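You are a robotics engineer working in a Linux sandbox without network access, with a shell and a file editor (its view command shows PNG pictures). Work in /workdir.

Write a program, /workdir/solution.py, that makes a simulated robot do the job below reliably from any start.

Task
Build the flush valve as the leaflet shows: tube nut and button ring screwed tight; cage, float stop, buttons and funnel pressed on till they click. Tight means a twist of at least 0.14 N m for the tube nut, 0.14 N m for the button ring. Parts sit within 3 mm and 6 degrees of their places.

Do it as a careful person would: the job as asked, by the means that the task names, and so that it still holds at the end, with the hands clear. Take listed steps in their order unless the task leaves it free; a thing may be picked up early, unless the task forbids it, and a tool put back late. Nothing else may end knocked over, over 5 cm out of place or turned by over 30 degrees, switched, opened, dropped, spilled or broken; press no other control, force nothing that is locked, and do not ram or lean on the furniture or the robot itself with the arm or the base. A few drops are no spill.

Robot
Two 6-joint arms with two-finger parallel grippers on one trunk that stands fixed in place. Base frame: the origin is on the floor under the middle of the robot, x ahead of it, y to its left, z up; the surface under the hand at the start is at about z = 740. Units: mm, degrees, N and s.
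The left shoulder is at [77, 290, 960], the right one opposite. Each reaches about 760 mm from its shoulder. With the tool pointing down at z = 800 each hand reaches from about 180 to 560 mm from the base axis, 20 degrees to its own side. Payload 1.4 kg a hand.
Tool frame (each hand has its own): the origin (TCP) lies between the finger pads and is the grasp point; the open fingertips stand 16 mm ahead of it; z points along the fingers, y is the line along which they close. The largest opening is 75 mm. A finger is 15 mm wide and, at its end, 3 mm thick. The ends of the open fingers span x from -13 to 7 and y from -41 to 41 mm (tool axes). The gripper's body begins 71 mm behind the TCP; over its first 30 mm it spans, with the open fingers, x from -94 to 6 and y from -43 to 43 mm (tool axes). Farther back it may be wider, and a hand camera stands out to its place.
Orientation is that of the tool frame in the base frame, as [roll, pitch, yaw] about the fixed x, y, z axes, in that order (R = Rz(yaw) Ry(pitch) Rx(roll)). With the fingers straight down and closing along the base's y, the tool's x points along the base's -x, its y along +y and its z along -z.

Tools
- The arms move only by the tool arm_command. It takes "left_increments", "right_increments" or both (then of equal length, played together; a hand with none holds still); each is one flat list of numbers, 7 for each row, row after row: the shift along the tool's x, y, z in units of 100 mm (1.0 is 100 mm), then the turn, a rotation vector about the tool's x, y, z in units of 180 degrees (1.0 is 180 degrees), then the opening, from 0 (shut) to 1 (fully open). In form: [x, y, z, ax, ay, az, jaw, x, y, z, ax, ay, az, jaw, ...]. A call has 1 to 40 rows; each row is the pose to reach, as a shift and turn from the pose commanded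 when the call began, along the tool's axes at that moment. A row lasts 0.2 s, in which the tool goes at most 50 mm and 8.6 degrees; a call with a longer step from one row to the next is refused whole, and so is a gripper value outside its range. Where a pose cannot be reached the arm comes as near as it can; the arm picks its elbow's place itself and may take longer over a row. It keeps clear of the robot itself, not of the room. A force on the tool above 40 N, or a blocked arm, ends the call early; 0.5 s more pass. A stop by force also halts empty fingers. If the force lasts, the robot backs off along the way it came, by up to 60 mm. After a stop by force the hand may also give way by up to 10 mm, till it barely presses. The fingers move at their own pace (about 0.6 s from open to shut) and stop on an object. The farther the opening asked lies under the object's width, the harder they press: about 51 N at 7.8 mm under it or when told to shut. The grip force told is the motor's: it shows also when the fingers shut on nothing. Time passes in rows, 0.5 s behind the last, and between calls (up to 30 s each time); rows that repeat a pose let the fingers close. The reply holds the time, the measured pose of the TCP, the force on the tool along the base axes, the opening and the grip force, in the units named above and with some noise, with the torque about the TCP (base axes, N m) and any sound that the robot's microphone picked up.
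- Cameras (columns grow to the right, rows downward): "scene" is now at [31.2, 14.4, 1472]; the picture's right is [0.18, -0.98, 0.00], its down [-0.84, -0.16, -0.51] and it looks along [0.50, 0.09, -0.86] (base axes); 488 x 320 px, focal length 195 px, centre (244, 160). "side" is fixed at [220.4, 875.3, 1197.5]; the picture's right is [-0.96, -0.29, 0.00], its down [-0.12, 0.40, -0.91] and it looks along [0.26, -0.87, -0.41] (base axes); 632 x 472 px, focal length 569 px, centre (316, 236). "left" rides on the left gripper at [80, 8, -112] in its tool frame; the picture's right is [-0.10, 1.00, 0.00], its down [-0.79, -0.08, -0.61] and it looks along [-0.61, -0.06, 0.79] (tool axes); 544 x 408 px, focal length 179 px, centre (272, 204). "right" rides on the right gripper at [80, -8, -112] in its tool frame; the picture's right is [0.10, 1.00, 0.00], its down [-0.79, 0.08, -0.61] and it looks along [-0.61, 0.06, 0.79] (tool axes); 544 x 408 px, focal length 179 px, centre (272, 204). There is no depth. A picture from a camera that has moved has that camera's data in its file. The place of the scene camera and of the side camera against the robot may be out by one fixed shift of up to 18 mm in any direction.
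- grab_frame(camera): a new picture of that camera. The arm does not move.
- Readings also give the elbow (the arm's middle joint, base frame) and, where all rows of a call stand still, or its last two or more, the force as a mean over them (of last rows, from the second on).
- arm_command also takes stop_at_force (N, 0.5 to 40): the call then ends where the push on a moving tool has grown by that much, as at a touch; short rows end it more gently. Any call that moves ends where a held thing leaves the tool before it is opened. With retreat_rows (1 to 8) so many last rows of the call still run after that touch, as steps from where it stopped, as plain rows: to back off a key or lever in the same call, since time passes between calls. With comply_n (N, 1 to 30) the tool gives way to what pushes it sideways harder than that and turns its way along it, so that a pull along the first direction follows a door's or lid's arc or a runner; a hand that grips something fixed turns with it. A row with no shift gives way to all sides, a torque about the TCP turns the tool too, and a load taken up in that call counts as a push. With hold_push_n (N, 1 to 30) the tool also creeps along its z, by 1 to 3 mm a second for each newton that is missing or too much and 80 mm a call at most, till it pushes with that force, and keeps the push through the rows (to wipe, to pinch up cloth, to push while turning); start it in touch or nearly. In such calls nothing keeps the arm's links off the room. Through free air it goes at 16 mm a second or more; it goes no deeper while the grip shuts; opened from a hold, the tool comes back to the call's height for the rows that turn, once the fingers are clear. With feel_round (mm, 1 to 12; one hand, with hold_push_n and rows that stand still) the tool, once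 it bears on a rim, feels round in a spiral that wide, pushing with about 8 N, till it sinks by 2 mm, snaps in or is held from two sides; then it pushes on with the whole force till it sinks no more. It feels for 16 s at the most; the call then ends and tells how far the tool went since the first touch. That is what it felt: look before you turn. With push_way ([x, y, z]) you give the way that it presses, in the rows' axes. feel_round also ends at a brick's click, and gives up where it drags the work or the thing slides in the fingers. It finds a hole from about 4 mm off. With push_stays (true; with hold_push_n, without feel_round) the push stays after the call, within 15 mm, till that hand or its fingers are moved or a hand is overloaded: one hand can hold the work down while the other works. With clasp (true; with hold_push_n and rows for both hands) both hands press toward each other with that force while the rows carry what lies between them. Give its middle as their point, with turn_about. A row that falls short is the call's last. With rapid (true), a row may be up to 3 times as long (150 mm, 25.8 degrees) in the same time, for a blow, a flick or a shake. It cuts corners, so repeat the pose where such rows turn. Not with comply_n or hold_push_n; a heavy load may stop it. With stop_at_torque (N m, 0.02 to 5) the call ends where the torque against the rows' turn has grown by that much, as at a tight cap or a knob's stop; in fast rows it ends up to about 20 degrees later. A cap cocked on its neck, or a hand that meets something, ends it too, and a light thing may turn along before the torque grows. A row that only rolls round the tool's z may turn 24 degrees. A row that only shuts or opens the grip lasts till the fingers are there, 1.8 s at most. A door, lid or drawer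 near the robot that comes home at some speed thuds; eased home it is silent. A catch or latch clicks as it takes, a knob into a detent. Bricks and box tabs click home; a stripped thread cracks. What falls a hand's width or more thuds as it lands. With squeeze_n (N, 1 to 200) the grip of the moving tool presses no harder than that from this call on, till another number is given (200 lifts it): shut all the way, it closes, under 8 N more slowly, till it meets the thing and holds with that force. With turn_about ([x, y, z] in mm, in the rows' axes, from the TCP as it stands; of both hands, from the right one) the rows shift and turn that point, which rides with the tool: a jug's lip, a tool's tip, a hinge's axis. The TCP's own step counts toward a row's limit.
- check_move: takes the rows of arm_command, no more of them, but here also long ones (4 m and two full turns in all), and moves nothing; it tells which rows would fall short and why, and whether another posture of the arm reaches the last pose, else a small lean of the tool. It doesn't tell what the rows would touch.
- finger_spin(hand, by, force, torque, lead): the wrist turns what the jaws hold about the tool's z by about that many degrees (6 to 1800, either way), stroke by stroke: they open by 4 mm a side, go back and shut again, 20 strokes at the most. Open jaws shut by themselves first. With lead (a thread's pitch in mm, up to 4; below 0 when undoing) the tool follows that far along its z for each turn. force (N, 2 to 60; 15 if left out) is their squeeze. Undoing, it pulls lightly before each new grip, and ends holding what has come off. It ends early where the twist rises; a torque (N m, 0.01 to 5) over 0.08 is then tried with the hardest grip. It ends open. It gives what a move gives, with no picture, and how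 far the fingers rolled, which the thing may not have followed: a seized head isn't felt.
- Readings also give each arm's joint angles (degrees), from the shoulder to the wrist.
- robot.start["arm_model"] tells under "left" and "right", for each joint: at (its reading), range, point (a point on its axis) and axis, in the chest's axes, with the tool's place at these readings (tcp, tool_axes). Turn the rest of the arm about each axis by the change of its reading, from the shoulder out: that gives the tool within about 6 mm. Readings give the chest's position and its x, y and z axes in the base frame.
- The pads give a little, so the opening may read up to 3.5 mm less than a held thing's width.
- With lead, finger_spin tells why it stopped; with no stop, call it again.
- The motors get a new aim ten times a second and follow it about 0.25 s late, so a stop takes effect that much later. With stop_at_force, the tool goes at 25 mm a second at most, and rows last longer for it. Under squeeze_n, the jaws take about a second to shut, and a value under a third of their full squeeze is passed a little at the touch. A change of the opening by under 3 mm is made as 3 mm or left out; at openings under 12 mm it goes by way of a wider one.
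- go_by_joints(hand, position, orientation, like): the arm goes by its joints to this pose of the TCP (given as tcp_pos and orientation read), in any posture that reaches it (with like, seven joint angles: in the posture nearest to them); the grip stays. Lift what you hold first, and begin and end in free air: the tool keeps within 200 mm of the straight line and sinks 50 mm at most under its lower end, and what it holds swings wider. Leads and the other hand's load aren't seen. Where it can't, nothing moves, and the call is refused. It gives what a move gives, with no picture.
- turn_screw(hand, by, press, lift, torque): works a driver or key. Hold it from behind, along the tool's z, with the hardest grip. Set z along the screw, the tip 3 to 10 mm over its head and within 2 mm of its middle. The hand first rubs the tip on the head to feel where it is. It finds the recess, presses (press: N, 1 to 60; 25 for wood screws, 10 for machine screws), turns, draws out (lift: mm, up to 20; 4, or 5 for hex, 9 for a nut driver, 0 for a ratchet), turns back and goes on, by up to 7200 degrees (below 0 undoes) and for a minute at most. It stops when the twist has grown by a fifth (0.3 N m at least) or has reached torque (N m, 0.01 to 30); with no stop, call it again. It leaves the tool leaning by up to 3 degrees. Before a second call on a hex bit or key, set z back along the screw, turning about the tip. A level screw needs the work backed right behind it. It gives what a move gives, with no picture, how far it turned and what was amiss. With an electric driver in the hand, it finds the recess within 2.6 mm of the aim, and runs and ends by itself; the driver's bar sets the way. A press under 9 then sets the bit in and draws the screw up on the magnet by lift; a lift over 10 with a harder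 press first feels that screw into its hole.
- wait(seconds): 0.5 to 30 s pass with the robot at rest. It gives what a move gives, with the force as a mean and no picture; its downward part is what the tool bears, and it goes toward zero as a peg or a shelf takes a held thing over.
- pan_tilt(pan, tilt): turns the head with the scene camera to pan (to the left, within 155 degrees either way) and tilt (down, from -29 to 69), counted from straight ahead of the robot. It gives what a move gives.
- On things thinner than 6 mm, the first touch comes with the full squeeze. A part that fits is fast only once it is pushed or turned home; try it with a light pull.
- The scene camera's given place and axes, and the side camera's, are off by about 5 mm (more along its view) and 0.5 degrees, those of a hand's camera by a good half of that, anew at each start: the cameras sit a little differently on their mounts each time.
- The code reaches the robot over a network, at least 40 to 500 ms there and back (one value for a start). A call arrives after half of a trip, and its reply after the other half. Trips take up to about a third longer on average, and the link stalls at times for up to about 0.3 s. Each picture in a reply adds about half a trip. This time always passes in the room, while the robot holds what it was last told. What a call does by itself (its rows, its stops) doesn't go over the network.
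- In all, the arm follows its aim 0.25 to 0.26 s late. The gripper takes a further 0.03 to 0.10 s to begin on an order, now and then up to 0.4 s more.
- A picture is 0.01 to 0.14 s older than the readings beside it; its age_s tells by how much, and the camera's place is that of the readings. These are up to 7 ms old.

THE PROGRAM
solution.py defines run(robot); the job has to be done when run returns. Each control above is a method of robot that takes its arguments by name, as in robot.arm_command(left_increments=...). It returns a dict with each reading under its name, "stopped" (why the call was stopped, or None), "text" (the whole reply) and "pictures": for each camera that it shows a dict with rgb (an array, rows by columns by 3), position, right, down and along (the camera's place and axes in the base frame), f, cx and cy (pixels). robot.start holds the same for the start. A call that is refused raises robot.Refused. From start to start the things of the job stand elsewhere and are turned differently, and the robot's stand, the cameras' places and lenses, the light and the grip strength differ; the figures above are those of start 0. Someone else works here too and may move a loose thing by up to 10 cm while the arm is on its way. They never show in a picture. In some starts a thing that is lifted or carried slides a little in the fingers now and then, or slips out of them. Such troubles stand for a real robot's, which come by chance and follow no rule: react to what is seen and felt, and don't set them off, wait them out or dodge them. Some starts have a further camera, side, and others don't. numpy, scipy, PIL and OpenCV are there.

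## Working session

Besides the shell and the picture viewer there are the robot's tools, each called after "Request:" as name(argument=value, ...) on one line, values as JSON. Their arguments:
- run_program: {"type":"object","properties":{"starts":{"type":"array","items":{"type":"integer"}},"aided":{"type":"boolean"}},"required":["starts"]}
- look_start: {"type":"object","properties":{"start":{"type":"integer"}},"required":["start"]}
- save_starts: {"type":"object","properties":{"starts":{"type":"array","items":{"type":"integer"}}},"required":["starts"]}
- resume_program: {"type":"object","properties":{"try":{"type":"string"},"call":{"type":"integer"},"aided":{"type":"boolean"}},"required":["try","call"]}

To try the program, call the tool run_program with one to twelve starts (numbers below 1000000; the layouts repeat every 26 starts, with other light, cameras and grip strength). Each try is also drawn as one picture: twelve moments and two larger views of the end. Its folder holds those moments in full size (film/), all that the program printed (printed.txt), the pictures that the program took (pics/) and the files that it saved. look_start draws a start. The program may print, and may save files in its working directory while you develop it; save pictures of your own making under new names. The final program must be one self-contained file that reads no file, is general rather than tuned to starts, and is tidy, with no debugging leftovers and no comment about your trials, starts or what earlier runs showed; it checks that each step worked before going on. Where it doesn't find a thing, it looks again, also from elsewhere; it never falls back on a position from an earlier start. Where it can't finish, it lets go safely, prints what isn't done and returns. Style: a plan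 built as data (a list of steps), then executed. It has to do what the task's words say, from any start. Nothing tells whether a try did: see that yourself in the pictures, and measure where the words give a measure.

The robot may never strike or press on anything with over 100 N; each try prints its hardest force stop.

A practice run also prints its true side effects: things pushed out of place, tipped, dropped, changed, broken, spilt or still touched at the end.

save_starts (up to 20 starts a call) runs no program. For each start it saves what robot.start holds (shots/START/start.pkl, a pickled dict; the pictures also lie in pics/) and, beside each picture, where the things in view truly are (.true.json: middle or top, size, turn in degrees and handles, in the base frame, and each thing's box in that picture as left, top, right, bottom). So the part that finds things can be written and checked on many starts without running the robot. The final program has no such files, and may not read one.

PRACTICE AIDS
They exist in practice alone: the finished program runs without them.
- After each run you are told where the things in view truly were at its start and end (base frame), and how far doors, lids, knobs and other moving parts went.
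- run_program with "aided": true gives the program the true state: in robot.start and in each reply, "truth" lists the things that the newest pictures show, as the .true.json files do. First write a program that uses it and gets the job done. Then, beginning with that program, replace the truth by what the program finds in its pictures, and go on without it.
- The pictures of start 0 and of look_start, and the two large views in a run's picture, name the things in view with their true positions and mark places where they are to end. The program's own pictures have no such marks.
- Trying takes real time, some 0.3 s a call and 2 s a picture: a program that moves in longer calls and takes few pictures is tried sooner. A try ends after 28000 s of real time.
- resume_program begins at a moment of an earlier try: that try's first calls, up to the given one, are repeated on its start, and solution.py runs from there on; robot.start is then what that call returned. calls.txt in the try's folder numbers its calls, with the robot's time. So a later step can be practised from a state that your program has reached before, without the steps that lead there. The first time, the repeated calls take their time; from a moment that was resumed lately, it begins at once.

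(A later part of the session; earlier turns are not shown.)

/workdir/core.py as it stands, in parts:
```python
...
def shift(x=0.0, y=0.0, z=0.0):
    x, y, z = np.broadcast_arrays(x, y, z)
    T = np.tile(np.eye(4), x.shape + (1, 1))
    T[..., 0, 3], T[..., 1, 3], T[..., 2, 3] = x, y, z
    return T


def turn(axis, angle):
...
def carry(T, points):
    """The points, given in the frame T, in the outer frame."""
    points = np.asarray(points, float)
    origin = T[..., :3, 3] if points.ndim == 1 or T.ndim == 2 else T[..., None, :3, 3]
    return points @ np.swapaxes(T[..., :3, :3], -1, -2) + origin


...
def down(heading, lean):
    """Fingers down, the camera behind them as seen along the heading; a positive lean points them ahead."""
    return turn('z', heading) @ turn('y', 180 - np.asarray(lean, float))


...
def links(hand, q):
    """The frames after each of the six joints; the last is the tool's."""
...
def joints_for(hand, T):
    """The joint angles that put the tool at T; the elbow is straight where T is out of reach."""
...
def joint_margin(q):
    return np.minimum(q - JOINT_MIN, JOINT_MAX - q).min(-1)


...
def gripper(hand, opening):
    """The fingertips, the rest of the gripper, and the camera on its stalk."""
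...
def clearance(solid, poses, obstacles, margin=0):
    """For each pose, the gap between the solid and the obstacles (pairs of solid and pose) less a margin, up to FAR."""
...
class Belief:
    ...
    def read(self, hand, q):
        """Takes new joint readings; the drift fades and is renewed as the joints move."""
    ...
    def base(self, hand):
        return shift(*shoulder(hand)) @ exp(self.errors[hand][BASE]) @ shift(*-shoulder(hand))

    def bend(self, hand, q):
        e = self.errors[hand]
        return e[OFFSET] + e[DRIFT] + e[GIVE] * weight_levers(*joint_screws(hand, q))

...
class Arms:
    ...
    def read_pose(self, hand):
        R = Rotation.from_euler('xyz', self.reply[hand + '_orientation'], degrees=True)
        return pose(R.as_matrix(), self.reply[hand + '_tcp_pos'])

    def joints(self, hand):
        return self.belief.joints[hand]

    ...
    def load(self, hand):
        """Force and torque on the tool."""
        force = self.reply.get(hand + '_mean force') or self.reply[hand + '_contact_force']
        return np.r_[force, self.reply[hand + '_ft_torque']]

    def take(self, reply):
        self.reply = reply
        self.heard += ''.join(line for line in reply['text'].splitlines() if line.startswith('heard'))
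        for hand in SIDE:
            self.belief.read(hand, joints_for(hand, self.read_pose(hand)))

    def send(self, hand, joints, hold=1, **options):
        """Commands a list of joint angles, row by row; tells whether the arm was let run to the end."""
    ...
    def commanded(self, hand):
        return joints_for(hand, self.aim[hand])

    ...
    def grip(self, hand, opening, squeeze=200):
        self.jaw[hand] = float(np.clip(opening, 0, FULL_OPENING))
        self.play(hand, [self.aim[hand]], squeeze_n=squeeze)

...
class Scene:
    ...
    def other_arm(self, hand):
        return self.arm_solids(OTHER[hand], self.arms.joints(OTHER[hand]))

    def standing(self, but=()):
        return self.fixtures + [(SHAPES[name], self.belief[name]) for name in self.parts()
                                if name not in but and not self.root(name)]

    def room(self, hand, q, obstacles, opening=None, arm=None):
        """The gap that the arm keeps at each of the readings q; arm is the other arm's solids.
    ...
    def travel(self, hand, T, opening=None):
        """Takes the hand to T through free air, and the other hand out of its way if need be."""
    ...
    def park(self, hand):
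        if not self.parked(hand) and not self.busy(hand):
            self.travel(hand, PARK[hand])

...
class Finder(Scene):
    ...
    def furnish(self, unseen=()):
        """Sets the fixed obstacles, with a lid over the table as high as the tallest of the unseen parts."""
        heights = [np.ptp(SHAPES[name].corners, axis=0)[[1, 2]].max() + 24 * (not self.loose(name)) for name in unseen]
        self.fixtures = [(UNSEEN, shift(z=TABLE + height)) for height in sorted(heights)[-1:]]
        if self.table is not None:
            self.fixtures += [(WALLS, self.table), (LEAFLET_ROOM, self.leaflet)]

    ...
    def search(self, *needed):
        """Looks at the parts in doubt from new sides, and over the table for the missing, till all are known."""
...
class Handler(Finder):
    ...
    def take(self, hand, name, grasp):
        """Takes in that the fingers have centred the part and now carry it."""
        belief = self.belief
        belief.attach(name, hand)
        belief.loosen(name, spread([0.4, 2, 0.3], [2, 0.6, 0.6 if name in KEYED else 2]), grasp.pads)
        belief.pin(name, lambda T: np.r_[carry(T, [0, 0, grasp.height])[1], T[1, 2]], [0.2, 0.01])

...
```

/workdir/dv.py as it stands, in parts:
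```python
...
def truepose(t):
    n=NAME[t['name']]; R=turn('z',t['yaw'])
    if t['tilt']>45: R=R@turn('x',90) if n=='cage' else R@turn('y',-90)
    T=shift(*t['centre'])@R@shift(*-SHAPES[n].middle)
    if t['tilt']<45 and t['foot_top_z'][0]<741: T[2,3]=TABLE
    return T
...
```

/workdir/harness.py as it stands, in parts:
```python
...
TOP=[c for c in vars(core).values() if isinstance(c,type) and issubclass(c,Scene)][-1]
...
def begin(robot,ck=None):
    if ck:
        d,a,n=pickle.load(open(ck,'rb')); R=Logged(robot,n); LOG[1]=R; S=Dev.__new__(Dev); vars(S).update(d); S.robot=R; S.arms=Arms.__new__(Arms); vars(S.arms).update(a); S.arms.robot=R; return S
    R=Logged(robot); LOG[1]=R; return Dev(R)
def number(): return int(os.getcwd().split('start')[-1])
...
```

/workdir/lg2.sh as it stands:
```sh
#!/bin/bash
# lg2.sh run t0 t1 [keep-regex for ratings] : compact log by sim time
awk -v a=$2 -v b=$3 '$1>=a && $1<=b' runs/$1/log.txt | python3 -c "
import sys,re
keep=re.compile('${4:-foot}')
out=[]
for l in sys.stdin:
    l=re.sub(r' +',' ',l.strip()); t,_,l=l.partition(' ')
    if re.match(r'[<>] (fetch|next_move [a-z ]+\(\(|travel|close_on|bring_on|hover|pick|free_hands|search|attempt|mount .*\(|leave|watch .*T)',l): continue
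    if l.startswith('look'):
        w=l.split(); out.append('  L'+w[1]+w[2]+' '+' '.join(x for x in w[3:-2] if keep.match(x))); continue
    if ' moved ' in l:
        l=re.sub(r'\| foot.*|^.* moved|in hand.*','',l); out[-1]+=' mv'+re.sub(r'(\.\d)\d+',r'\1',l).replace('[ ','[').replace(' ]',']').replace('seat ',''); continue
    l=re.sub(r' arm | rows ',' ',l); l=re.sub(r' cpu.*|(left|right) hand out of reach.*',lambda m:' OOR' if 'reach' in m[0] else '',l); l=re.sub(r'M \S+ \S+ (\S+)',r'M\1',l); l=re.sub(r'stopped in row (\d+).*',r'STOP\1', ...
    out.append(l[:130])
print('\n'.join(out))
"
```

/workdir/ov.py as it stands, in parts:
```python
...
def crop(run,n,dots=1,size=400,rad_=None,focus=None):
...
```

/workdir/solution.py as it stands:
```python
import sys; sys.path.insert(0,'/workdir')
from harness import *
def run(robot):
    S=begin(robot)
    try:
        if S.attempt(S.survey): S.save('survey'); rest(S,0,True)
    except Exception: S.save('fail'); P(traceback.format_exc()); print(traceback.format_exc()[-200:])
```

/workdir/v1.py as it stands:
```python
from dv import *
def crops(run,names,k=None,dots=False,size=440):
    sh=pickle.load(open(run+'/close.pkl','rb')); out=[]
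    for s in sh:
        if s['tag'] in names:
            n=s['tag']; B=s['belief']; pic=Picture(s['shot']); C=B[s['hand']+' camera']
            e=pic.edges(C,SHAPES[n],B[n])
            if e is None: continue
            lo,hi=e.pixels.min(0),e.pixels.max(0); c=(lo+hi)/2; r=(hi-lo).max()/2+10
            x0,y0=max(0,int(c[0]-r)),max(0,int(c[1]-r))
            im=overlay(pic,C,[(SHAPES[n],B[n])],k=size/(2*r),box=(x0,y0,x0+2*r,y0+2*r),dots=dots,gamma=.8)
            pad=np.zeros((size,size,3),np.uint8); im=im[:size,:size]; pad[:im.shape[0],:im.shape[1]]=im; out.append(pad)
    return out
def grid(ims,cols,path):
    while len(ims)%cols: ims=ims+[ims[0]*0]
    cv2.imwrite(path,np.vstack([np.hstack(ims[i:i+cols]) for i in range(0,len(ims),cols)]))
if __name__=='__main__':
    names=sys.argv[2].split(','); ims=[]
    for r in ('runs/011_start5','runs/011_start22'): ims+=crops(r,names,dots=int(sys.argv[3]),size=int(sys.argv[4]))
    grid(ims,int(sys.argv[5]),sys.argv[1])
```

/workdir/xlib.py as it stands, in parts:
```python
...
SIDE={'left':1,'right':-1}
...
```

```bash
cd /workdir && cat > t24.py <<'EOF'
from harness import *
import re
class R: start=pickle.load(open('shots/0/start.pkl','rb'))
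S=TOP(R)
for run in sorted(glob.glob('runs/02[23]_*')+glob.glob('runs/01[3-9]_*')):
    if not os.path.exists(run+'/log.txt'): continue
    last=-99
    for l in open(run+'/log.txt'):
        m=re.search(r'#(\d+) arm (.) rows (\d+).* F (\S+) (\S+) (\S+) .*row (\d+): the arm would meet the (robot|other).*short by (\S+) mm',l)
        if m and int(m[1])>last+40:
            n=last=int(m[1]); fs=sorted(glob.glob(run+'/ov/*.pkl')); ns_=np.array([int(f[-8:-4]) for f in fs])
            if not len(fs): continue
            k=np.argmin(abs(ns_-n)); d=pickle.load(open(fs[k],'rb')); B=d['after']; h={'l':'left','r':'right'}[m[2]]
            try: q=B.joints[h]; T=links(h,q)[-1]
            except Exception: continue
            print(run[5:],n,'near',ns_[k],h,m[8],'row',m[7],'/',m[3],'short',m[9],'Fz',m[6],'q',q.round(),'tcp',T[:3,3].round(),'wrist',links(h,q)[4][:3,3].round())
EOF
python3 t24.py 2>&1 | cut -c1-220 | head -50
```

```text
014_start24 190 near 195 right other row 29 / 33 short 5.0 Fz 1.9] q [ 32.  38. 105.  51.  99.  49.] tcp [ 301. -139.  777.] wrist [ 364. -109.  934.]
014_start24 239 near 235 right other row 1 / 15 short 13.0 Fz -0.5] q [ 30.  41. 120.  62.  87.  99.] tcp [ 183. -169.  768.] wrist [ 301. -159.  892.]
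014_start24 284 near 281 right other row 17 / 22 short 12.0 Fz 2.8] q [ 24.  36. 115.  54. 112. 118.] tcp [ 308. -221.  758.] wrist [ 347. -175.  919.]
014_start24 331 near 328 right other row 12 / 24 short 6.0 Fz 10.0] q [ 26.  31. 123.  16. 113. 118.] tcp [ 413. -163.  757.] wrist [ 357. -158.  919.]
014_start24 423 near 422 right other row 5 / 7 short 14.0 Fz -0.8] q [ 29.  33. 109.  42.  78.  11.] tcp [ 306. -113.  796.] wrist [ 372. -124.  954.]
019_start11 529 near 527 left other row 2 / 27 short 8.0 Fz -1 q [34. 54. 82. 74. 87.  3.] tcp [295. 128. 795.] wrist [399.  69. 919.]
023_start14 673 near 672 right other row 2 / 33 short 12.0 Fz -0 q [ 70.  13.  95.  67.  90. -67.] tcp [212.  -3. 955.] wrist [ 176.   16. 1122.]
023_start19 1073 near 1070 left robot row 2 / 4 short 14.0 Fz 11 q [ 71.  34.  95.  66. 125. -60.] tcp [285.  35. 897.] wrist [ 182.  -55. 1001.]
023_start22 371 near 370 left other row 2 / 4 short 3.0 Fz 2 q [ 27.  21. 103.  61. 120.  93.] tcp [376. 187. 880.] wrist [ 367.  142. 1045.]
023_start22 415 near 414 left other row 2 / 4 short 4.0 Fz 0 q [ 27.  22. 103.  61. 120.  95.] tcp [376. 186. 875.] wrist [ 367.  141. 1041.]
023_start22 460 near 459 left other row 1 / 4 short 2.0 Fz 0 q [ 27.  22. 103.  61. 120.  95.] tcp [376. 186. 875.] wrist [ 367.  140. 1041.]
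023_start22 505 near 504 left other row 2 / 10 short 5.0 Fz -0 q [ 27.  22. 103.  61. 120.  95.] tcp [376. 186. 875.] wrist [ 367.  140. 1040.]
023_start22 550 near 549 left other row 1 / 5 short 1.0 Fz 0 q [ 27.  22. 103.  61. 120.  95.] tcp [375. 186. 875.] wrist [ 367.  140. 1040.]
023_start22 595 near 594 left other row 1 / 5 short 1.0 Fz -1 q [ 27.  22. 103.  61. 120.  95.] tcp [375. 186. 875.] wrist [ 367.  140. 1040.]
023_start22 640 near 639 left other row 1 / 5 short 2.0 Fz 1 q [ 27.  22. 103.  61. 120.  95.] tcp [375. 186. 875.] wrist [ 367.  140. 1040.]
023_start22 942 near 939 right other row 18 / 20 short 9.0 Fz 1 q [-42.  -6. 106.  82.  90. -22.] tcp [ 194. -444. 1003.] wrist [ 238. -461. 1168.]
023_start22 1043 near 1040 right other row 19 / 20 short 8.0 Fz 0 q [-42.  -5. 105.  82.  90. -22.] tcp [ 196. -443. 1002.] wrist [ 242. -462. 1166.]
023_start25 998 near 994 left robot row 2 / 4 short 7.0 Fz 19 q [ 67.  28. 103.  56. 127. -79.] tcp [317.  41. 900.] wrist [ 202.  -30. 1006.]
023_start25 1132 near 1130 left other row 14 / 26 short 8.0 Fz 4 q [ 7. 42. 82. 70. 87. -5.] tcp [390. 257. 845.] wrist [473. 251. 996.]
023_start25 1471 near 1469 right robot row 14 / 40 short 23.0 Fz 5 q [ 33. -15. 125.  66.  88.  81.] tcp [ 214. -141.  952.] wrist [ 234. -186. 1117.]
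023_start25 1512 near 1524 right robot row 1 / 40 short 26.0 Fz 0 q [ 121.  -17.   90. -158.   93.  171.] tcp [ 105. -372. 1320.] wrist [  17. -228. 1349.]
023_start7 800 near 803 right other row 16 / 18 short 9.0 Fz 1 q [ 13.  27. 109.  -8.  15. -42.] tcp [463. -49. 944.] wrist [ 462. -206. 1013.]
023_start7 1127 near 1123 right robot row 1 / 4 short 13.0 Fz 16 q [ 73.  40.  83.  57. 128. -85.] tcp [316.  65. 902.] wrist [ 187.  108. 1007.]
023_start8 442 near 438 right other row 17 / 18 short 18.0 Fz 1 q [38. 54. 71. 65. 77. 41.] tcp [330.  -7. 802.] wrist [418. -20. 949.]
023_start8 638 near 637 left other row 8 / 11 short 4.0 Fz 0 q [ 34.  26. 104.  49.  80.  95.] tcp [329.  35. 853.] wrist [ 363.   98. 1010.]
023_start8 1052 near 1049 right robot row 2 / 4 short 5.0 Fz 16 q [ 69.  26. 106.  50. 126. -84.] tcp [309. -21. 897.] wrist [ 188.   33. 1006.]
```

```bash
cd /workdir && cat > t25.py <<'EOF'
from harness import *
names=['tips','body','cam','upper','fore','wrist']
def solids(h,fr,op): return [(s,fr[-1]) for s in gripper(h,round(op))]+[(s,fr[k]) for k,s in ARM_LINKS]
for run,n in [('023_start22',372),('023_start22',415),('023_start8',639),('023_start8',444),('023_start7',802),('023_start14',672)]:
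    fs=sorted(glob.glob('runs/'+run+'/ov/*.pkl')); k=np.array([int(f[-8:-4]) for f in fs]); f=fs[np.flatnonzero(k>=n)[0]]
    d=pickle.load(open(f,'rb')); B=d['after']; out=[]
    for true in (0,1):
        S={h:solids(h,[(B.base(h) if true else np.eye(4))@T for T in links(h,B.joints[h]+true*B.bend(h,B.joints[h]))],d['openings'][h]) for h in SIDE}
        g=sorted((round(float(min(clearance(a,A[None],[(b,Bb)],40)[0],clearance(b,Bb[None],[(a,A)],40)[0])+40)),'L'+names[i],'R'+names[j]) for i,(a,A) in enumerate(S['left']) for j,(b,Bb) in enumerate(S['right']))
        out.append(g[:2])
    print(run,f[-8:-4],'nominal',out[0],'true',out[1])
EOF
python3 t25.py; grep -n "check_move" xlib.py runs/*/solution.py | head -5 | cut -c1-200; grep -rh -m2 -A2 -iE "would fall short|all rows|would be reached" runs/0*/printed.txt | head -8 | cut -c1-400
```

```text
023_start22 0372 nominal [(44, 'Lwrist', 'Rbody'), (46, 'Lbody', 'Rbody')] true [(44, 'Lbody', 'Rbody'), (44, 'Lwrist', 'Rbody')]
023_start22 0417 nominal [(43, 'Lwrist', 'Rbody'), (45, 'Lfore', 'Rbody')] true [(43, 'Lbody', 'Rbody'), (44, 'Lfore', 'Rbody')]
023_start8 0645 nominal [(28, 'Lbody', 'Rtips'), (42, 'Lbody', 'Rbody')] true [(33, 'Lbody', 'Rtips'), (43, 'Lbody', 'Rbody')]
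023_start8 0446 nominal [(43, 'Lbody', 'Rcam'), (56, 'Lbody', 'Rbody')] true [(46, 'Lbody', 'Rcam'), (58, 'Lbody', 'Rbody')]
023_start7 0803 nominal [(41, 'Lwrist', 'Rbody'), (47, 'Lbody', 'Rfore')] true [(45, 'Lbody', 'Rfore'), (56, 'Lbody', 'Rwrist')]
023_start14 0672 nominal [(49, 'Lupper', 'Rbody'), (70, 'Lbody', 'Rbody')] true [(50, 'Lupper', 'Rbody'), (70, 'Lbody', 'Rbody')]
runs/004_start1/solution.py:15:    t=time.time(); r=robot.check_move(left_increments=[0,0,0.3,0,0,0,1,-5,0,0,0,0,0,1]); show('check',r,t)
== check 0.26 ['stopped', 'text', 'left hand would fall short', 'truth', 'pictures'] []
left hand would fall short: row 2 (row 2: joint 4 at its end (1 is at the shoulder); short by 365.0 mm and 0.0 degrees; no clear posture reaches the last pose from here)
== pan 0.67 ['stopped', 'text', 'time_s', 'left_tcp_pos', 'left_orientation', 'left_contact_force', 'left_ft_torque', 'left_opening', 'left_gripper_force', 'left_joint angles', 'left_elbow', 'right_tcp_pos', 'right_orientation', 'right_contact_force', 'right_ft_torque', 'right_opening', 'right_gripper_force', 'right_joint angles', 'right_elbow', 'chest position', 'chest axes', 'head pan, tilt', 't
time_s: 4.7
```

```bash
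cd /workdir && ./lg2.sh 023_start14 950 1104 'foot|seal|pion' | cut -c1-150 | tail -62
```

```text
  Ll#662 foot:47 seal:20 pion:63 mv [0. -0. -0.1] 
  Ll#662 foot:25 seal:0 pion:55 mv [-0. -0.1 -0.2] 
  Ll#662 foot:0 seal:37 pion:67 mv [-0.1 -0.1 -0.] 
  Ll#662 foot:0 seal:0 pion:65 mv [-0.1 -0.1 -0.] 
  Ll#662 foot:0 seal:0 pion:69 mv [-0.1 -0.1 -0.] 
> relocate
> park right
#663 r 5 319.9 147.7 1005.3 F -0 0 -2 M-0.01 jaw 23.8 0
slow route 3.9 3
#664 r 36 205.8 -455.6 998.5 F 0 1 -1 M0.02 jaw 23.8 0
< park None
slow route 2.3 3
#665 r 40 279.6 -76.6 963.4 F -4 -4 -1 M0.08 jaw 23.8 0
  Lr#667 foot:0 seal:0 pion:86 mv [0.1 0. -0.] off [-2.5 -1.8 58.8] tilt [0.5 0.6] 
  Lr#667 foot:0 seal:8 pion:86 mv [0. 0. -0.] off [-2.5 -1.8 58.8] tilt [0.5 0.6] 
  Lr#667 foot:71 seal:0 pion:86 mv [0. 0. -0.] 
  Lr#667 foot:0 seal:0 pion:86 mv [0. 0. -0.] off [-1.1 5.6 58.8] tilt [0.7 -0.] 
  Lr#667 foot:0 seal:36 pion:86 mv [0. 0. -0.] 
  Lr#667 foot:0 seal:30 pion:86 mv [0. 0. -0.] off [4.7 10.5 58.8] tilt [0.4 -0.6] 
  Lr#667 foot:0 seal:43 pion:85 mv [-0. 0. 0.] 
  Lr#667 foot:11 seal:0 pion:86 mv [0. 0. -0.] 
  Lr#667 foot:22 seal:0 pion:86 mv [0. 0. -0.] 
  Lr#667 foot:23 seal:0 pion:88 mv [0. 0. -0.] 
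  Lr#667 foot:0 seal:41 pion:85 mv [-0. 0. -0.] 
  Lr#667 foot:0 seal:0 pion:90 mv [-0. 0. -0.] 
  Lr#667 foot:0 seal:42 pion:86 mv [-0. 0. -0.] 
  Lr#667 foot:0 seal:39 pion:86 mv [-0. 0. -0.] 
  Lr#667 foot:0 seal:34 pion:86 mv [0. 0. -0.] 
  Lr#667 foot:0 seal:42 pion:87 mv [-0. 0. -0.] 
  Lr#667 foot:0 seal:0 pion:87 mv [0. -0. 0.] 
  Lr#667 foot:0 seal:37 pion:80 mv [0. 0. -0.] 
  Lr#667 foot:0 seal:11 pion:86 mv [0. 0. -0.] off [-1.2 -5.4 58.8] tilt [0.3 0.8] 
> park right
slow route 2.4 3
#668 r 40 208.3 -460.4 999.6 F 0 1 0 M0.03 jaw 23.8 0
#669 r 1 208.5 -460.6 999.6 F 0 0 0 M0.05 jaw 23.8 0
slow route 2.9 3
#670 r 40 210.4 48.5 1113.0 F 0 2 4 M-0.01 jaw 23.8 0
#671 r 6 211.9 -3.4 954.9 F 0 -0 0 M-0.03 jaw 23.8 0
  Lr#672 foot:0 seal:0 pion:92 mv [0.1 -0.1 -0.1] off [-2.5 -0.9 57.9] tilt [0.4 0.4] 
  Lr#672 foot:40 seal:0 pion:92 mv [-0.1 -0.1 -0.2] 
  Lr#672 foot:52 seal:0 pion:92 mv [-0.1 -0.1 -0.1] 
  Lr#672 foot:18 seal:0 pion:92 mv [0. -0.1 -0.1] off [-0.7 6.3 57.8] tilt [0.5 -0.1] 
  Lr#672 foot:16 seal:0 pion:92 mv [0. -0.1 -0.1] off [1.9 9.1 57.8] tilt [0.4 -0.4] 
  Lr#672 foot:16 seal:0 pion:92 mv [0. -0.1 -0.1] off [5.4 10.8 57.8] tilt [0.2 -0.5] 
  Lr#672 foot:14 seal:0 pion:92 mv [0. -0.1 -0.1] off [9.3 11.1 57.8] tilt [-0. -0.6] 
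  Lr#672 foot:0 seal:0 pion:91 mv [0. -0. -0.] 
  Lr#672 foot:25 seal:0 pion:87 mv [0. -0. -0.] 
  Lr#672 foot:0 seal:70 pion:92 mv [0. -0.1 -0.1] 
  Lr#672 foot:17 seal:0 pion:94 mv [0. -0.1 -0.1] 
  Lr#672 foot:0 seal:0 pion:94 mv [0. -0.1 -0.1] 
  Lr#672 foot:0 seal:0 pion:94 mv [-0. -0.1 -0.1] 
  Lr#672 foot:0 seal:0 pion:92 mv [0. -0.1 -0.1] 
  Lr#672 foot:0 seal:0 pion:92 mv [0. -0.1 -0.1] 
  Lr#672 foot:0 seal:5 pion:92 mv [0. -0.1 -0.1] off [7.5 -11.0 57.9] tilt [-0.4 0.8] 
  Lr#672 foot:0 seal:29 pion:92 mv [0. -0.1 -0.1] off [3.8 -10.1 57.8] tilt [-0.2 0.8] 
  Lr#672 foot:0 seal:0 pion:92 mv [0. -0.1 -0.1] off [0.6 -7.9 57.8] tilt [0.1 0.8] 
  Lr#672 foot:0 seal:0 pion:92 mv [-0. -0.1 -0.1] off [-0.2 1.0 57.8] tilt [0.3 0.6] 
> park right
#673 r 33 220.5 16.8 986.8 F 1 2 -0 M0.01 jaw 23.8 0  OOR
PRINT Trouble: the right hand falls short on its way
#674 l 1 {sq: 35} 421.7 80.7 886.7 F -0 0 1 M-0.01 jaw 20.5 35
```

```bash
cd /workdir && ./lg2.sh 023_start14 936 995 'foot|seal' | cut -c1-150 | tail -52
```

```text
#616 l 7 429.3 159.7 929.4 F 0 0 -1 M0.02 jaw 50.8 0
#617 l 1 {sq: 200} 429.5 159.8 929.1 F -0 0 -1 M0.00 jaw 30.7 0
#618 l 16 485.3 253.7 804.4 F 1 0 0 M0.01 jaw 30.7 0
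#619 l 3 485.7 254.0 788.1 F -0 -0 -0 M0.05 jaw 30.7 0
  Ll#620 foot:32 seal:92 mv [-0.3 0.5 0.] 
#621 l 4 485.1 254.8 767.8 F 0 -1 1 M0.05 jaw 30.7 0
  Ll#622 foot:43 seal:86 mv [0.1 -0.2 -0.] 
#623 l 1 {sq: 2.5} 484.1 254.5 766.0 F 0 0 0 M0.04 jaw 17.8 7
#624 l 4 484.7 254.2 795.7 F -1 0 -1 M0.03 jaw 17.8 6
  Ll#625 foot:51 seal:70 mv [0.8 -0.1 0.] 
> park right
#626 r 4 419.7 44.0 882.2 F -1 -0 -2 M0.02 jaw 23.8 0
#627 r 17 208.1 -455.4 999.1 F 1 -3 2 M-0.08 jaw 23.8 0
#628 l 18 419.5 82.7 852.0 F 0 -0 0 M0.01 jaw 16.8 5
< watch ()
  Ll#629 foot:79 seal:78 mv [2.2 -0.5 -1.6] off [1.1 -4.1 65.9] tilt [-0.9 0.1] 
  Ll#630 foot:79 seal:71 mv [1.7 0. -1.] off [1.2 -5.7 64.9] tilt [-1.1 0.4] 
#631 l 3 411.8 83.3 843.8 F 1 -1 -1 M0.01 jaw 16.8 5
  Ll#632 foot:78 seal:69 mv [1. -0.5 -0.8] off [0.6 1.3 55.1] tilt [-0.5 -0.1] 
#633 l 3 413.1 84.3 848.2 F 4 -4 -1 M0.13 jaw 16.8 5
  Ll#634 foot:76 seal:76 mv [0.4 -0.5 -0.2] off [0.3 -0.2 59.1] tilt [-0.3 0.1] 
#635 l 8 414.1 83.3 841.3 F -2 0 1 M0.05 jaw 16.8 5
  Ll#636 foot:76 seal:75 mv [1.1 -0.1 0.2] off [-0.4 -2.4 52.5] tilt [-0.4 1.] 
> lower left seal
#637 l 13 {stop_at_force: 15} 444.1 65.9 834.8 F -1 -0 0 M-0.01 jaw 17.5 5 STOP13
#638 l 14 {stop_at_force: 15} 447.5 64.5 835.7 F -0 0 0 M0.01 jaw 17.5 6 STOP11
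#639 l 15 {stop_at_force: 15} 449.7 63.2 835.5 F -1 0 1 M0.01 jaw 17.5 6 STOP13
#640 l 3 449.6 63.2 835.3 F -1 0 0 M0.05 jaw 17.5 5
#641 l 1 {sq: 200} 448.1 63.8 834.1 F 1 -1 -0 M0.00 jaw 27.4 0
#642 l 4 446.7 68.2 854.4 F -5 2 -2 M0.12 jaw 27.4 0
  Ll#643 foot:0 seal:0 mv [-0. -0. -0.] off [-0. 0. 0.] tilt [-0. 0.] 
< mount None
== checkpoint seal call 643
> mount piston
< next_move (left,G(h50 l10),30.00,None,True)
> seize left piston G(h50 l10) 30.00 35
```

```bash
cd /workdir && cat ov.py tr.py; python3 tr.py 023_start14 629 645 seal; python3 ov.py 023_start14 634,636,643,667 0 420 70 seal
```

```text
"""ov.py run calls [dots] [size] [radius px] [focus]: crops of looks with the belief drawn in"""
from harness import *
from v1 import grid
def crop(run,n,dots=1,size=400,rad_=None,focus=None):
    d=pickle.load(open('/workdir/runs/%s/ov/%04d.pkl'%(run,n),'rb')); B=d['after']; pic=Picture(d['shot']); C=B[d['hand']+' camera']; f=focus or d['focus']
    items=[(SHAPES[k],B[k]) for k in SHAPES if k in B]
    if f in B and rad_!=0:
        X=carry(inv(C)@B[f],SHAPES[f].middle); c=pic.project(X); r=rad_ or max(30,1.4*SHAPES[f].radius*pic.focal/X[2])
    else: c=np.array([272,204]); r=272
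    x0,y0=[int(np.clip(c[i]-r,0,max(0,pic.extent[i]-2*r))) for i in (0,1)]
    im=overlay(pic,C,items,k=size/(2*r),box=(x0,y0,x0+2*r,y0+2*r),dots=dots,gamma=.8)
    pad=np.zeros((size,size,3),np.uint8); im=im[:size,:size]; pad[:im.shape[0],:im.shape[1]]=im
    cv2.putText(pad,'%d%s'%(n,d['hand'][0]),(4,18),0,.6,(0,255,255),2); return pad
if __name__=='__main__':
    a=sys.argv; ims=[crop(a[1],int(n),*[int(v) for v in a[3:6]],*a[6:]) for n in a[2].split(',')]
    size=ims[0].shape[0]; grid(ims,min(len(ims),1600//size),'/workdir/v/a.png')
"""tr.py run from to part base: true offset vs believed"""
from harness import *
run,a,b,part=sys.argv[1:5]; fit=[f for f in PLAN if f.part==part][0]
for f in sorted(glob.glob('runs/%s/ov/*.pkl'%run)):
    n=int(f[-8:-4])
    if not int(a)<=n<=int(b): continue
    d=pickle.load(open(f,'rb')); B=d['after']; t=d['truth']
    if part in t and fit.base in t:
        P_,Q=truepose(t[part]),truepose(t[fit.base])
        def off(P_,Q):
            x=carry(Q,[fit.seat[0],0,fit.seat[1]]); ax=Q[:3,2]; dd=P_[:3,3]-x; h=dd@ax
            return ns(dd-h*ax,1)+' h %.1f'%h
        print(n,d['hand'][0],'true',off(P_,Q),'tilts',t[part]['tilt'],t[fit.base]['tilt'],'| believed',off(B[part],B[fit.base]),'tilts %.1f %.1f'%(tilt(B[part]),tilt(B[fit.base])))
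629 l true 1.6 0.6 0.0 h 67.3 tilts 1 0 | believed 4.3 0.9 -0.0 h 66.0 tilts 0.7 0.3
630 l true 1.6 0.6 0.0 h 67.3 tilts 1 0 | believed 5.8 0.8 -0.0 h 64.9 tilts 0.9 0.3
632 l true -6.4 1.6 0.0 h 58.3 tilts 2 0 | believed -1.3 0.7 0.0 h 55.2 tilts 0.3 0.3
634 l true -5.4 1.6 0.0 h 62.3 tilts 2 0 | believed 0.3 0.3 -0.0 h 59.1 tilts 0.1 0.3
636 l true -4.4 0.6 0.0 h 56.3 tilts 1 0 | believed 2.4 -0.6 -0.0 h 52.5 tilts 0.9 0.2
643 l true -3.0 0.6 0.0 h 50.3 tilts 31 0 | believed 0.0 0.0 0.0 h 0.0 tilts 0.2 0.2
```

View /workdir/v/a.png

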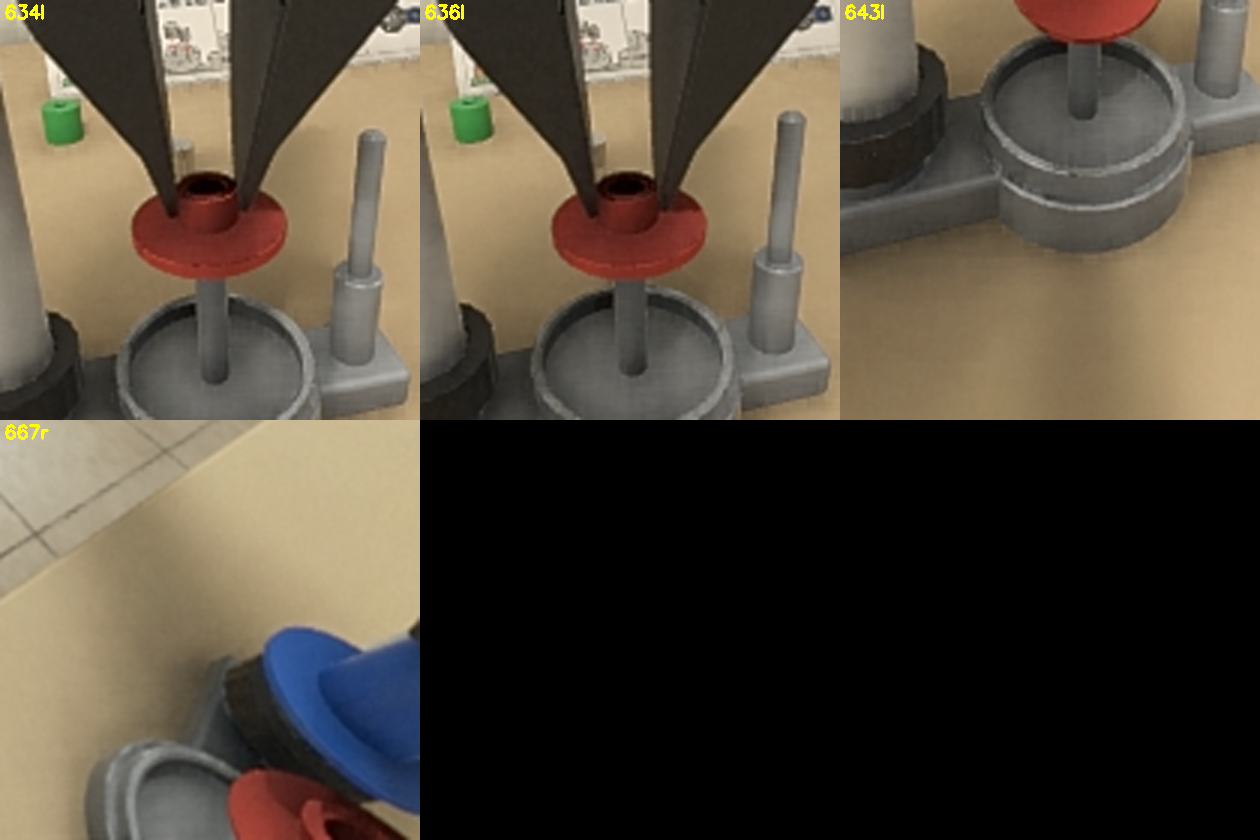

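```bash
cd /workdir && cat > t26.py <<'EOF'
import re,sys
for run in sys.argv[1:]:
    L=open('runs/%s/log.txt'%run).read().split('\n'); out=[]; cur=None; foot=''
    for l in L:
        m=re.search(r'\| foot T\((\S+?),(\S+?),.*yaw (\S+)',l)
        if m: foot='(%s,%s,%s)'%m.groups()
        if '> screw' in l: out.append('\n  %s %s:'%(l.split()[-1],foot))
        if '< stroke' in l: out.append(re.sub(r' cpu.*','',l.split('stroke')[1]))
        if '> twist' in l: cur=[]
        elif '< twist' in l:
            a,b=re.search(r'\[(\S+)\.\.(\S+)\]',l).groups() if '..' in l else (0,0)
            big=[c for c in cur[1:-1]]
            out.append('%d[%s]'%(int(a)-int(b),' '.join(big if len(big)<5 else big[:1]+['n%d'%len(big)]+big[-4:]))); cur=None
        elif cur is not None:
            m=re.search(r'M \S+ \S+ (\S+)',l)
            if m: cur.append(('S' if 'stopped' in l else '')+str(round(100*float(m[1])))+('O' if 'out of reach' in l else ''))
        if '== check' in l and ('nut' in l or 'button ring' in l): out.append('END'+foot)
    print(run,' '.join(out))
EOF
python3 t26.py 023_start{7,25,22,19,8,14}
```

```text
023_start7 
  nut (331,33,89):  (left,G(h9.5 l-35),[90..15]) 75[5] 75[5] 75[9] 75[8] 75[7] 75[3] 75[8] 75[7] 75[-4] 75[8] 75[9] 75[7] 75[8] 75[9] 36[S-8 n9 24 22 30 46] END(330,32,87) 
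  ring (331,38,86):  (left,G(h9.5 l10),[30..-120]) 150[5] 150[-1] 150[3] 150[7] 150[7] 150[4] 150[5] 48[S-1 n12 27 21 34 36] END(329,41,82)
023_start25 
  nut (313,35,89):  (left,G(h9.5 l-25),[90..-30]) 120[6] 120[7] 120[6] 120[4] 120[7] 120[8] 120[10] 120[6] 120[S-5 n7 18 27 25 25] END(310,35,91) 
  ring (315,31,95):  (left,G(h9.5 l5),[15..-135]) 150[4] 150[4] 150[5] 150[9] 150[5] 150[3] 150[8] 54[S2 n13 24 32 35 40] END(316,32,86)
023_start22 
  nut (386,180,92):  (left,G(h9.5 l-25),[120..-30]) 150[6] 150[5] 150[5] 150[8] 150[4] 150[8] 150[7] 36[S-15 n7 26 25 24 49] END(386,181,93) 
  ring (380,174,89):  (left,G(h9.5 l5),[60..-90]) 150[2] 150[-1] 150[4] 150[2] 150[4] 150[4] 150[2] 48[S-3 n14 22 23 40 42] END(377,175,83)
023_start19 
  nut (310,28,91):  (left,G(h9.5 l-30),[75..-30]) 105[6] 105[8] 105[8] 105[9] 105[8] 105[4] 105[8] 105[7] 105[7] 105[3] 39[S-13 n6 21 31 25 37] END(309,28,90) 
  ring (302,29,89):  (left,G(h9.5 l5),[15..-135]) 150[2] 150[4] 150[7] 150[6] 150[9] 150[10] 150[6] 48[S1 n13 17 28 34 34] END(300,33,79)
023_start8 
  nut (329,-27,-88):  (right,G(h9.5 l-30),[0..-90]) 90[1] 90[0] 90[4] 90[10] 90[6] 90[5] 90[4] 90[5] 90[2] 90[-3] 90[1] 90[S-11 n5 -22 17 14 21] 15[S-17 n6 19 24 38 57] END(325,-32,-94) 
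  ring (326,-32,-93):  (right,G(h9.5 l5),[135..-15]) 150[7] 150[10] 150[6] 150[4] 150[8] 150[9] 150[10] 51[S-2 n13 12 30 39 37] END(326,-34,-99)
023_start14 
  nut (417,88,89):  (left,G(h9.5 l-35),[90..45]) 45[11] 45[9] 45[4] 45[8] 45[7] 45[7] 45[10] 45[6] 45[5] 45[7] 45[9] 45[5] 45[4] 45[1] 45[7] 45[10] 45[7] 45[8] 45[12] 45[9] 45[7] 45[-3] 45[7] 45[S-11 -4 18 22] 12[S-14 n6 18 34 18 42] END(414,92,86)
```

```bash
cd /workdir && grep -h 'stopped in row' runs/023_*/log.txt | sed -E 's/.*stopped in row [0-9]+ \([a-z ]+\): //; s/[0-9.]+/N/g' | sort | uniq -c | cut -c1-330; n=$(grep -n 'stop_at_torque.*stopped' runs/023_start22/log.txt | tail -1 | cut -d: -f1); sed -n "$((n-1)),$((n+3))p;$((n+13)),$((n+20))p" runs/023_start22/log.txt | cut -c1-130; ./lg2.sh 023_start25 1504 1640 'foot|smon' | cut -c1-130 | grep -v '^#' | head -50
```

```text
      6 the force on the tool changed by as much as was asked; the commanded pose now lies on the row's line, as far along as the tool got 
      3 the force on the tool passed its limit at N N (the readings are from after the stop); the commanded pose is now the measured one
      3 the force on the tool passed its limit at N N (the readings are from after the stop); the commanded pose is now the measured one 
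     13 the torque grew by the amount asked; the commanded pose is now the measured one 
1462.5     #1206 arm l rows 3  369.6 177.7 878.7 F -2 1 18 M -0.16 0.12 -0.08 jaw 54.8 50  
1464.1     #1207 arm l rows 28 {'stop_at_torque': 0.1} 370.7 176.5 881.1 F 1 -0 -0 M -0.08 0.06 -0.03 jaw 54.8 50 stopped in row 4
1465.6     #1208 arm l rows 4  367.5 178.1 873.8 F 0 1 29 M -0.21 -0.03 -0.06 jaw 54.8 50  
1466.7     #1209 arm l rows 2  367.6 179.2 874.1 F 2 -1 28 M 0.12 0.10 0.14 jaw 54.8 50  
1467.8     #1210 arm l rows 2  368.1 178.9 874.2 F 2 -1 30 M -0.02 -0.19 0.21 jaw 54.8 50  
1478.8     #1220 arm l rows 2  367.9 178.6 874.2 F -0 -1 28 M -0.03 -0.09 0.42 jaw 54.8 50  
1480.3     #1221 arm l rows 4  370.9 176.8 880.2 F -2 0 2 M -0.02 -0.10 0.10 jaw 54.8 50  
1480.3 < twist [60..12] cpu 0.1
1481.6     #1222 arm l rows 3  371.2 176.9 880.3 F -1 1 0 M -0.05 0.00 0.04 jaw 54.8 50  
1482.5     #1223 arm l rows 1 {'squeeze_n': 200} 371.2 176.9 880.3 F 1 0 -0 M -0.03 0.02 -0.03 jaw 64.8 0  
1483.8     #1224 arm l rows 3  370.8 177.4 887.9 F 0 -0 -1 M -0.04 -0.03 -0.02 jaw 64.8 0  
1483.8   look l #1225 foot:61 tube:34 nuut:33 cage:80 siat:93 flop:82 coer:0 bung:63 laon:73 smon:44 cpu 0.8
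1483.8        button ring T(376,175,862;yaw 94 tilt 1) moved [-1.  -1.2 -0.2] seat off [ 0.28  0.26 -0.2 ] tilt [ 0.2 -1.1] | foot
  Ll#865 foot:53 smon:32 mv [0.1 -0.2 0.] off [0.3 0.3 0.0] tilt [0.6 -0.9] 
< screw None
< mount None
== checkpoint button ring call 865
> mount small button
> check_ends small button
> hollowness small button True
  Lr#867 smon:48 mv [0.1 0.4 0.] 
< hollowness 0.49997777
> hollowness small button False
  Lr#871 foot:52 smon:10 mv [0.2 0.3 -0.] 
  Lr#871 foot:52 smon:27 mv [0. 0.1 -0.] 
  Lr#871 foot:52 smon:24 mv [0. 0.1 -0.] 
  Lr#871 foot:52 smon:28 mv [0. 0.1 -0.] 
  Lr#871 foot:52 smon:16 mv [0. 0.1 -0.] 
  Lr#871 foot:52 smon:20 mv [0. 0.1 -0.] 
< hollowness None
< check_ends None
< next_move (right,G(h12.5 l90),0.00,T(410,-10,747;yaw 90 tilt 90),False)
> seize right small button G(h12.5 l90) 0.00 35
> park left
  Lr#876 foot:24 smon:21 mv [-0. 0. -0.] 
  Lr#876 foot:28 smon:31 mv [-0. -0. -0.] 
  Lr#876 foot:28 smon:28 mv [-0. -0. -0.] 
  Lr#876 foot:28 smon:39 mv [0.3 -2.7 -0.] 
  Lr#876 foot:27 smon:26 mv [-0. -0. -0.] 
  Lr#876 foot:28 smon:29 mv [-0. -0. -0.] 
  Lr#877 foot:19 smon:25 mv [-0. -0. -0.] 
  Lr#877 foot:20 smon:34 mv [-0. 0. -0.] 
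  Lr#877 foot:20 smon:27 mv [-0. 0. -0.] 
  Lr#877 foot:20 smon:33 mv [-0. 0. -0.] 
  Lr#877 foot:20 smon:25 mv [-0. 0. -0.] 
  Lr#877 foot:20 smon:33 mv [-0. 0. -0.] 
> lose small button
PRINT Trouble: the small button is not where it was
  Lr#880 foot:51 smon:50 mv [-1.2 -4. -0.] 
  Lr#880 foot:52 smon:53 mv [-0.5 -1.8 -0.] 
unsure small button:0.4
  Lr#883 foot:43 smon:71 mv [-0.3 -1. -0.] 
  Lr#883 foot:45 smon:68 mv [-0. -0.2 -0.] 
unsure small button:0.5
  Lr#885 foot:59 smon:45 mv [0.1 0.2 -0.] 
  Lr#885 foot:59 smon:47 mv [0. 0.1 -0.] 
unsure small button:0.9
  Lr#887  mv [-0. -0. 0.] 
  Lr#887  mv [-0. -0. 0.] 
unsure small button:0.9
  Lr#889 foot:56 smon:44 mv [0.3 1. 0.] 
  Lr#889 foot:57 smon:42 mv [0. 0.1 0.] 
unsure
```

```bash
cd /workdir && python3 - <<'EOF'
from harness import *
from ov import crop
from v1 import grid
r='023_start25'; ims=[]
for dots in (0,1): ims+=[crop(r,n,dots,320,32,'small button') for n in (867,871,876,883,889)]
grid(ims,5,'v/a.png')
for n in (867,871,876,883,889):
    d=pickle.load(open('runs/%s/ov/%04d.pkl'%(r,n),'rb')); B=d['after']; t=d['truth']
    print(n,[(k,(carry(B[k],SHAPES[k].middle)-t[k]['centre']).round(1)) for k in ('small button','funnel','foot') if k in t],B['small button'][:3,2].round(2),truepose(t['small button'])[:3,2].round(2))
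EOF
```

```text
867 [('small button', array([-12.6,  -6.8,   0. ])), ('funnel', array([-13.6,  -6.6,  -0.3])), ('foot', array([-8.5, -7.6, -0. ]))] [-1.   -0.06 -0.02] [1.   0.05 0.  ]
871 [('small button', array([-12.4,  -6.5,   0. ])), ('funnel', array([-13.4,  -6.4,  -0.3])), ('foot', array([-7.4, -6.4, -0. ]))] [-0.83 -0.55 -0.02] [1.   0.05 0.  ]
876 [('small button', array([-12.5,  -6.6,   0. ])), ('funnel', array([-13.4,  -6.4,  -0.3])), ('foot', array([-7.4, -6.6, -0. ]))] [0.84 0.55 0.02] [1.   0.05 0.  ]
883 [('small button', array([-14.5, -13.7,   0. ])), ('funnel', array([-17.2, -11.4,  -0.3])), ('foot', array([ -8. , -10.2,   0. ]))] [1.   0.04 0.02] [1.   0.05 0.  ]
889 [('small button', array([-14.1, -12.5,  -0. ])), ('funnel', array([-16.6, -10.5,  -0.3])), ('foot', array([-7.7, -8.9,  0. ]))] [1.   0.04 0.02] [1.   0.05 0.  ]
```

View /workdir/v/a.png

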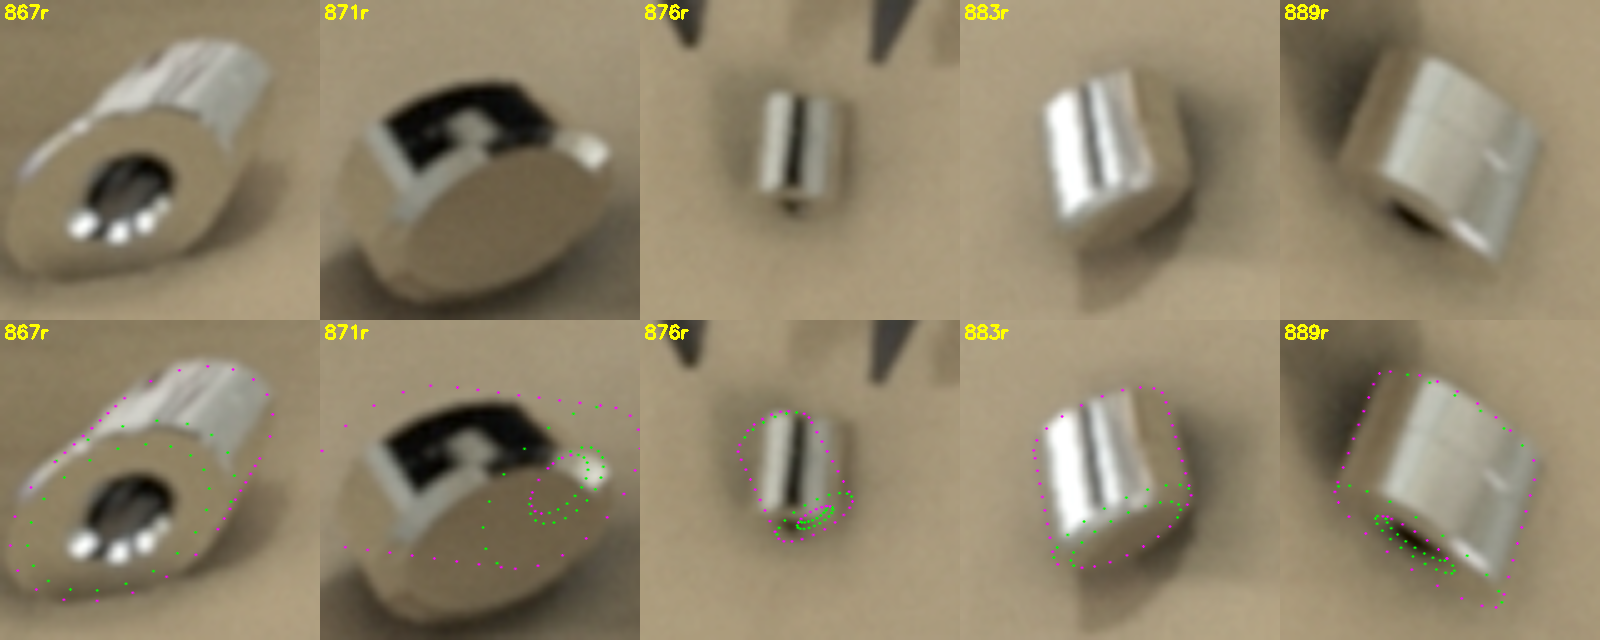

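```bash
cd /workdir && cat > exp_probe.py <<'EOF'
import sys; sys.path.insert(0,'/workdir')
from harness import *
def sol(h,q,op=40):
    fr=links(h,q); return [(s,fr[-1]) for s in gripper(h,op)]+[(s,fr[k]) for k,s in ARM_LINKS]
def gap(h,q,obs): return np.min([clearance(s,T,obs,90)+90 for s,T in sol(h,q)],axis=0)
def run(robot):
    st=number(); S=begin(robot); A=S.arms; rng=np.random.default_rng(st); S.furnish(SHAPES); data=[]
    a='left' if st%2 else 'right'; b=OTHER[a]
    for h in SIDE: S.park(h)
    def sample(h,c,r,n):
        T=shift(*(c+rng.uniform(-1,1,(n,3))*r).T)@down(rng.uniform(-180,180,n),rng.uniform(-50,85,n))@turn('x',rng.normal(0,10,n))
        q=joints_for(h,T); return q[joint_margin(q)>4]
    def probe(h,q0,q1,kind):
        now=A.commanded(h); Q=np.r_[np.linspace(now,q0,9)[1:],np.linspace(q0,q1,33)[1:]]
        rows=[np.r_[log(inv(A.aim[h])@T)/np.repeat([100,np.pi],3),A.jaw[h]/75] for T in links(h,Q)[-1]]
        try: r=robot.check_move(**{h+'_increments':np.ravel(rows).tolist()})
        except robot.Refused as e: return
        data.append(dict(kind=kind,h=h,Q=Q,other=A.commanded(OTHER[h]),read=A.joints(OTHER[h]),jaw=dict(A.jaw),text=r['text']))
    if st<2:
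        for k in range(16):
            for q in sample(a,np.array([380,60*SIDE[a],960]),[110,130,30],300):
                if S.room(a,q[None],S.standing(),arm=S.other_arm(a))[0]>20:
                    try: S.travel(a,links(a,q)[-1]); break
                    except Trouble: pass
            op=[20,75,45][k%3]
            for h in SIDE: A.grip(h,op)
            obs=sol(a,A.commanded(a)); n=0
            Q=sample(b,A.aim[a][:3,3]+[0,0,20],[170,200,140],2500); g=gap(b,Q,obs)
            for q0 in Q[(g>60)&(g<110)]:
                near=Q[g<5]; d=abs(near-q0)@[2,2,2,1,1,.5]
                if len(near) and d.min()<130 and gap(b,np.linspace(A.commanded(b),q0,9),obs).min()>55:
                    probe(b,q0,near[d.argmin()],'arm'); n+=1
                    if n>=35: break
            pickle.dump(data,open('probe.pkl','wb'))
    else:
        obs=[(TRUNK,np.eye(4))]
        def g_(h,Q): return np.min([clearance(s,T,obs[:1],90)+90 for s,T in sol(h,Q)[:3]+sol(h,Q)[4:]],axis=0)
        for h in SIDE:
            Q=sample(h,np.array([230,100*SIDE[h],900]),[140,330,160],9000); g=g_(h,Q); n=0
            for q0 in Q[(g>50)&(g<110)]:
                near=Q[g<-10]; d=abs(near-q0)@[2,2,2,1,1,.5]
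                if d.min()<130 and g_(h,np.linspace(A.commanded(h),q0,9)).min()>45:
                    probe(h,q0,near[d.argmin()],'body'); n+=1
                    if n>=220: break
            for _ in range(60):
                q0=np.array([rng.uniform(0,40),rng.uniform(-10,30),rng.uniform(70,110),rng.uniform(30,60),90,0.]); q1=rng.uniform(JOINT_MIN+3,JOINT_MAX-3); q1[0]=rng.uniform(0,120); q1[1]=rng.uniform(-30,50); q1[2]=rng.uniform(50,150)
                probe(h,q0,q1,'any')
        pickle.dump(data,open('probe.pkl','wb'))
        # resync
        h='left'; S.travel(h,shift(330,200,960)@down(0,0)); R=S.robot
        def show(t): print(t,R.t,A.read_pose(h)[:3,3].round(1),np.round(A.reply[h+'_orientation'],1),A.reply[h+'_opening'],A.reply['text'][-0:][:0])
        A.grip(h,30); show('before')
        for _ in range(2):
            r=R.go_by_joints(hand=h,position=A.reply[h+'_tcp_pos'],orientation=A.reply[h+'_orientation'],like=A.reply[h+'_joint angles']); A.aim[h]=A.read_pose(h); A.take(r); show('gbj')
        A.send(h,[joints_for(h,shift(330,200,960)@down(0,0))]); show('back')
EOF
cp exp_probe.py solution.py
```

```text
(no output)
```

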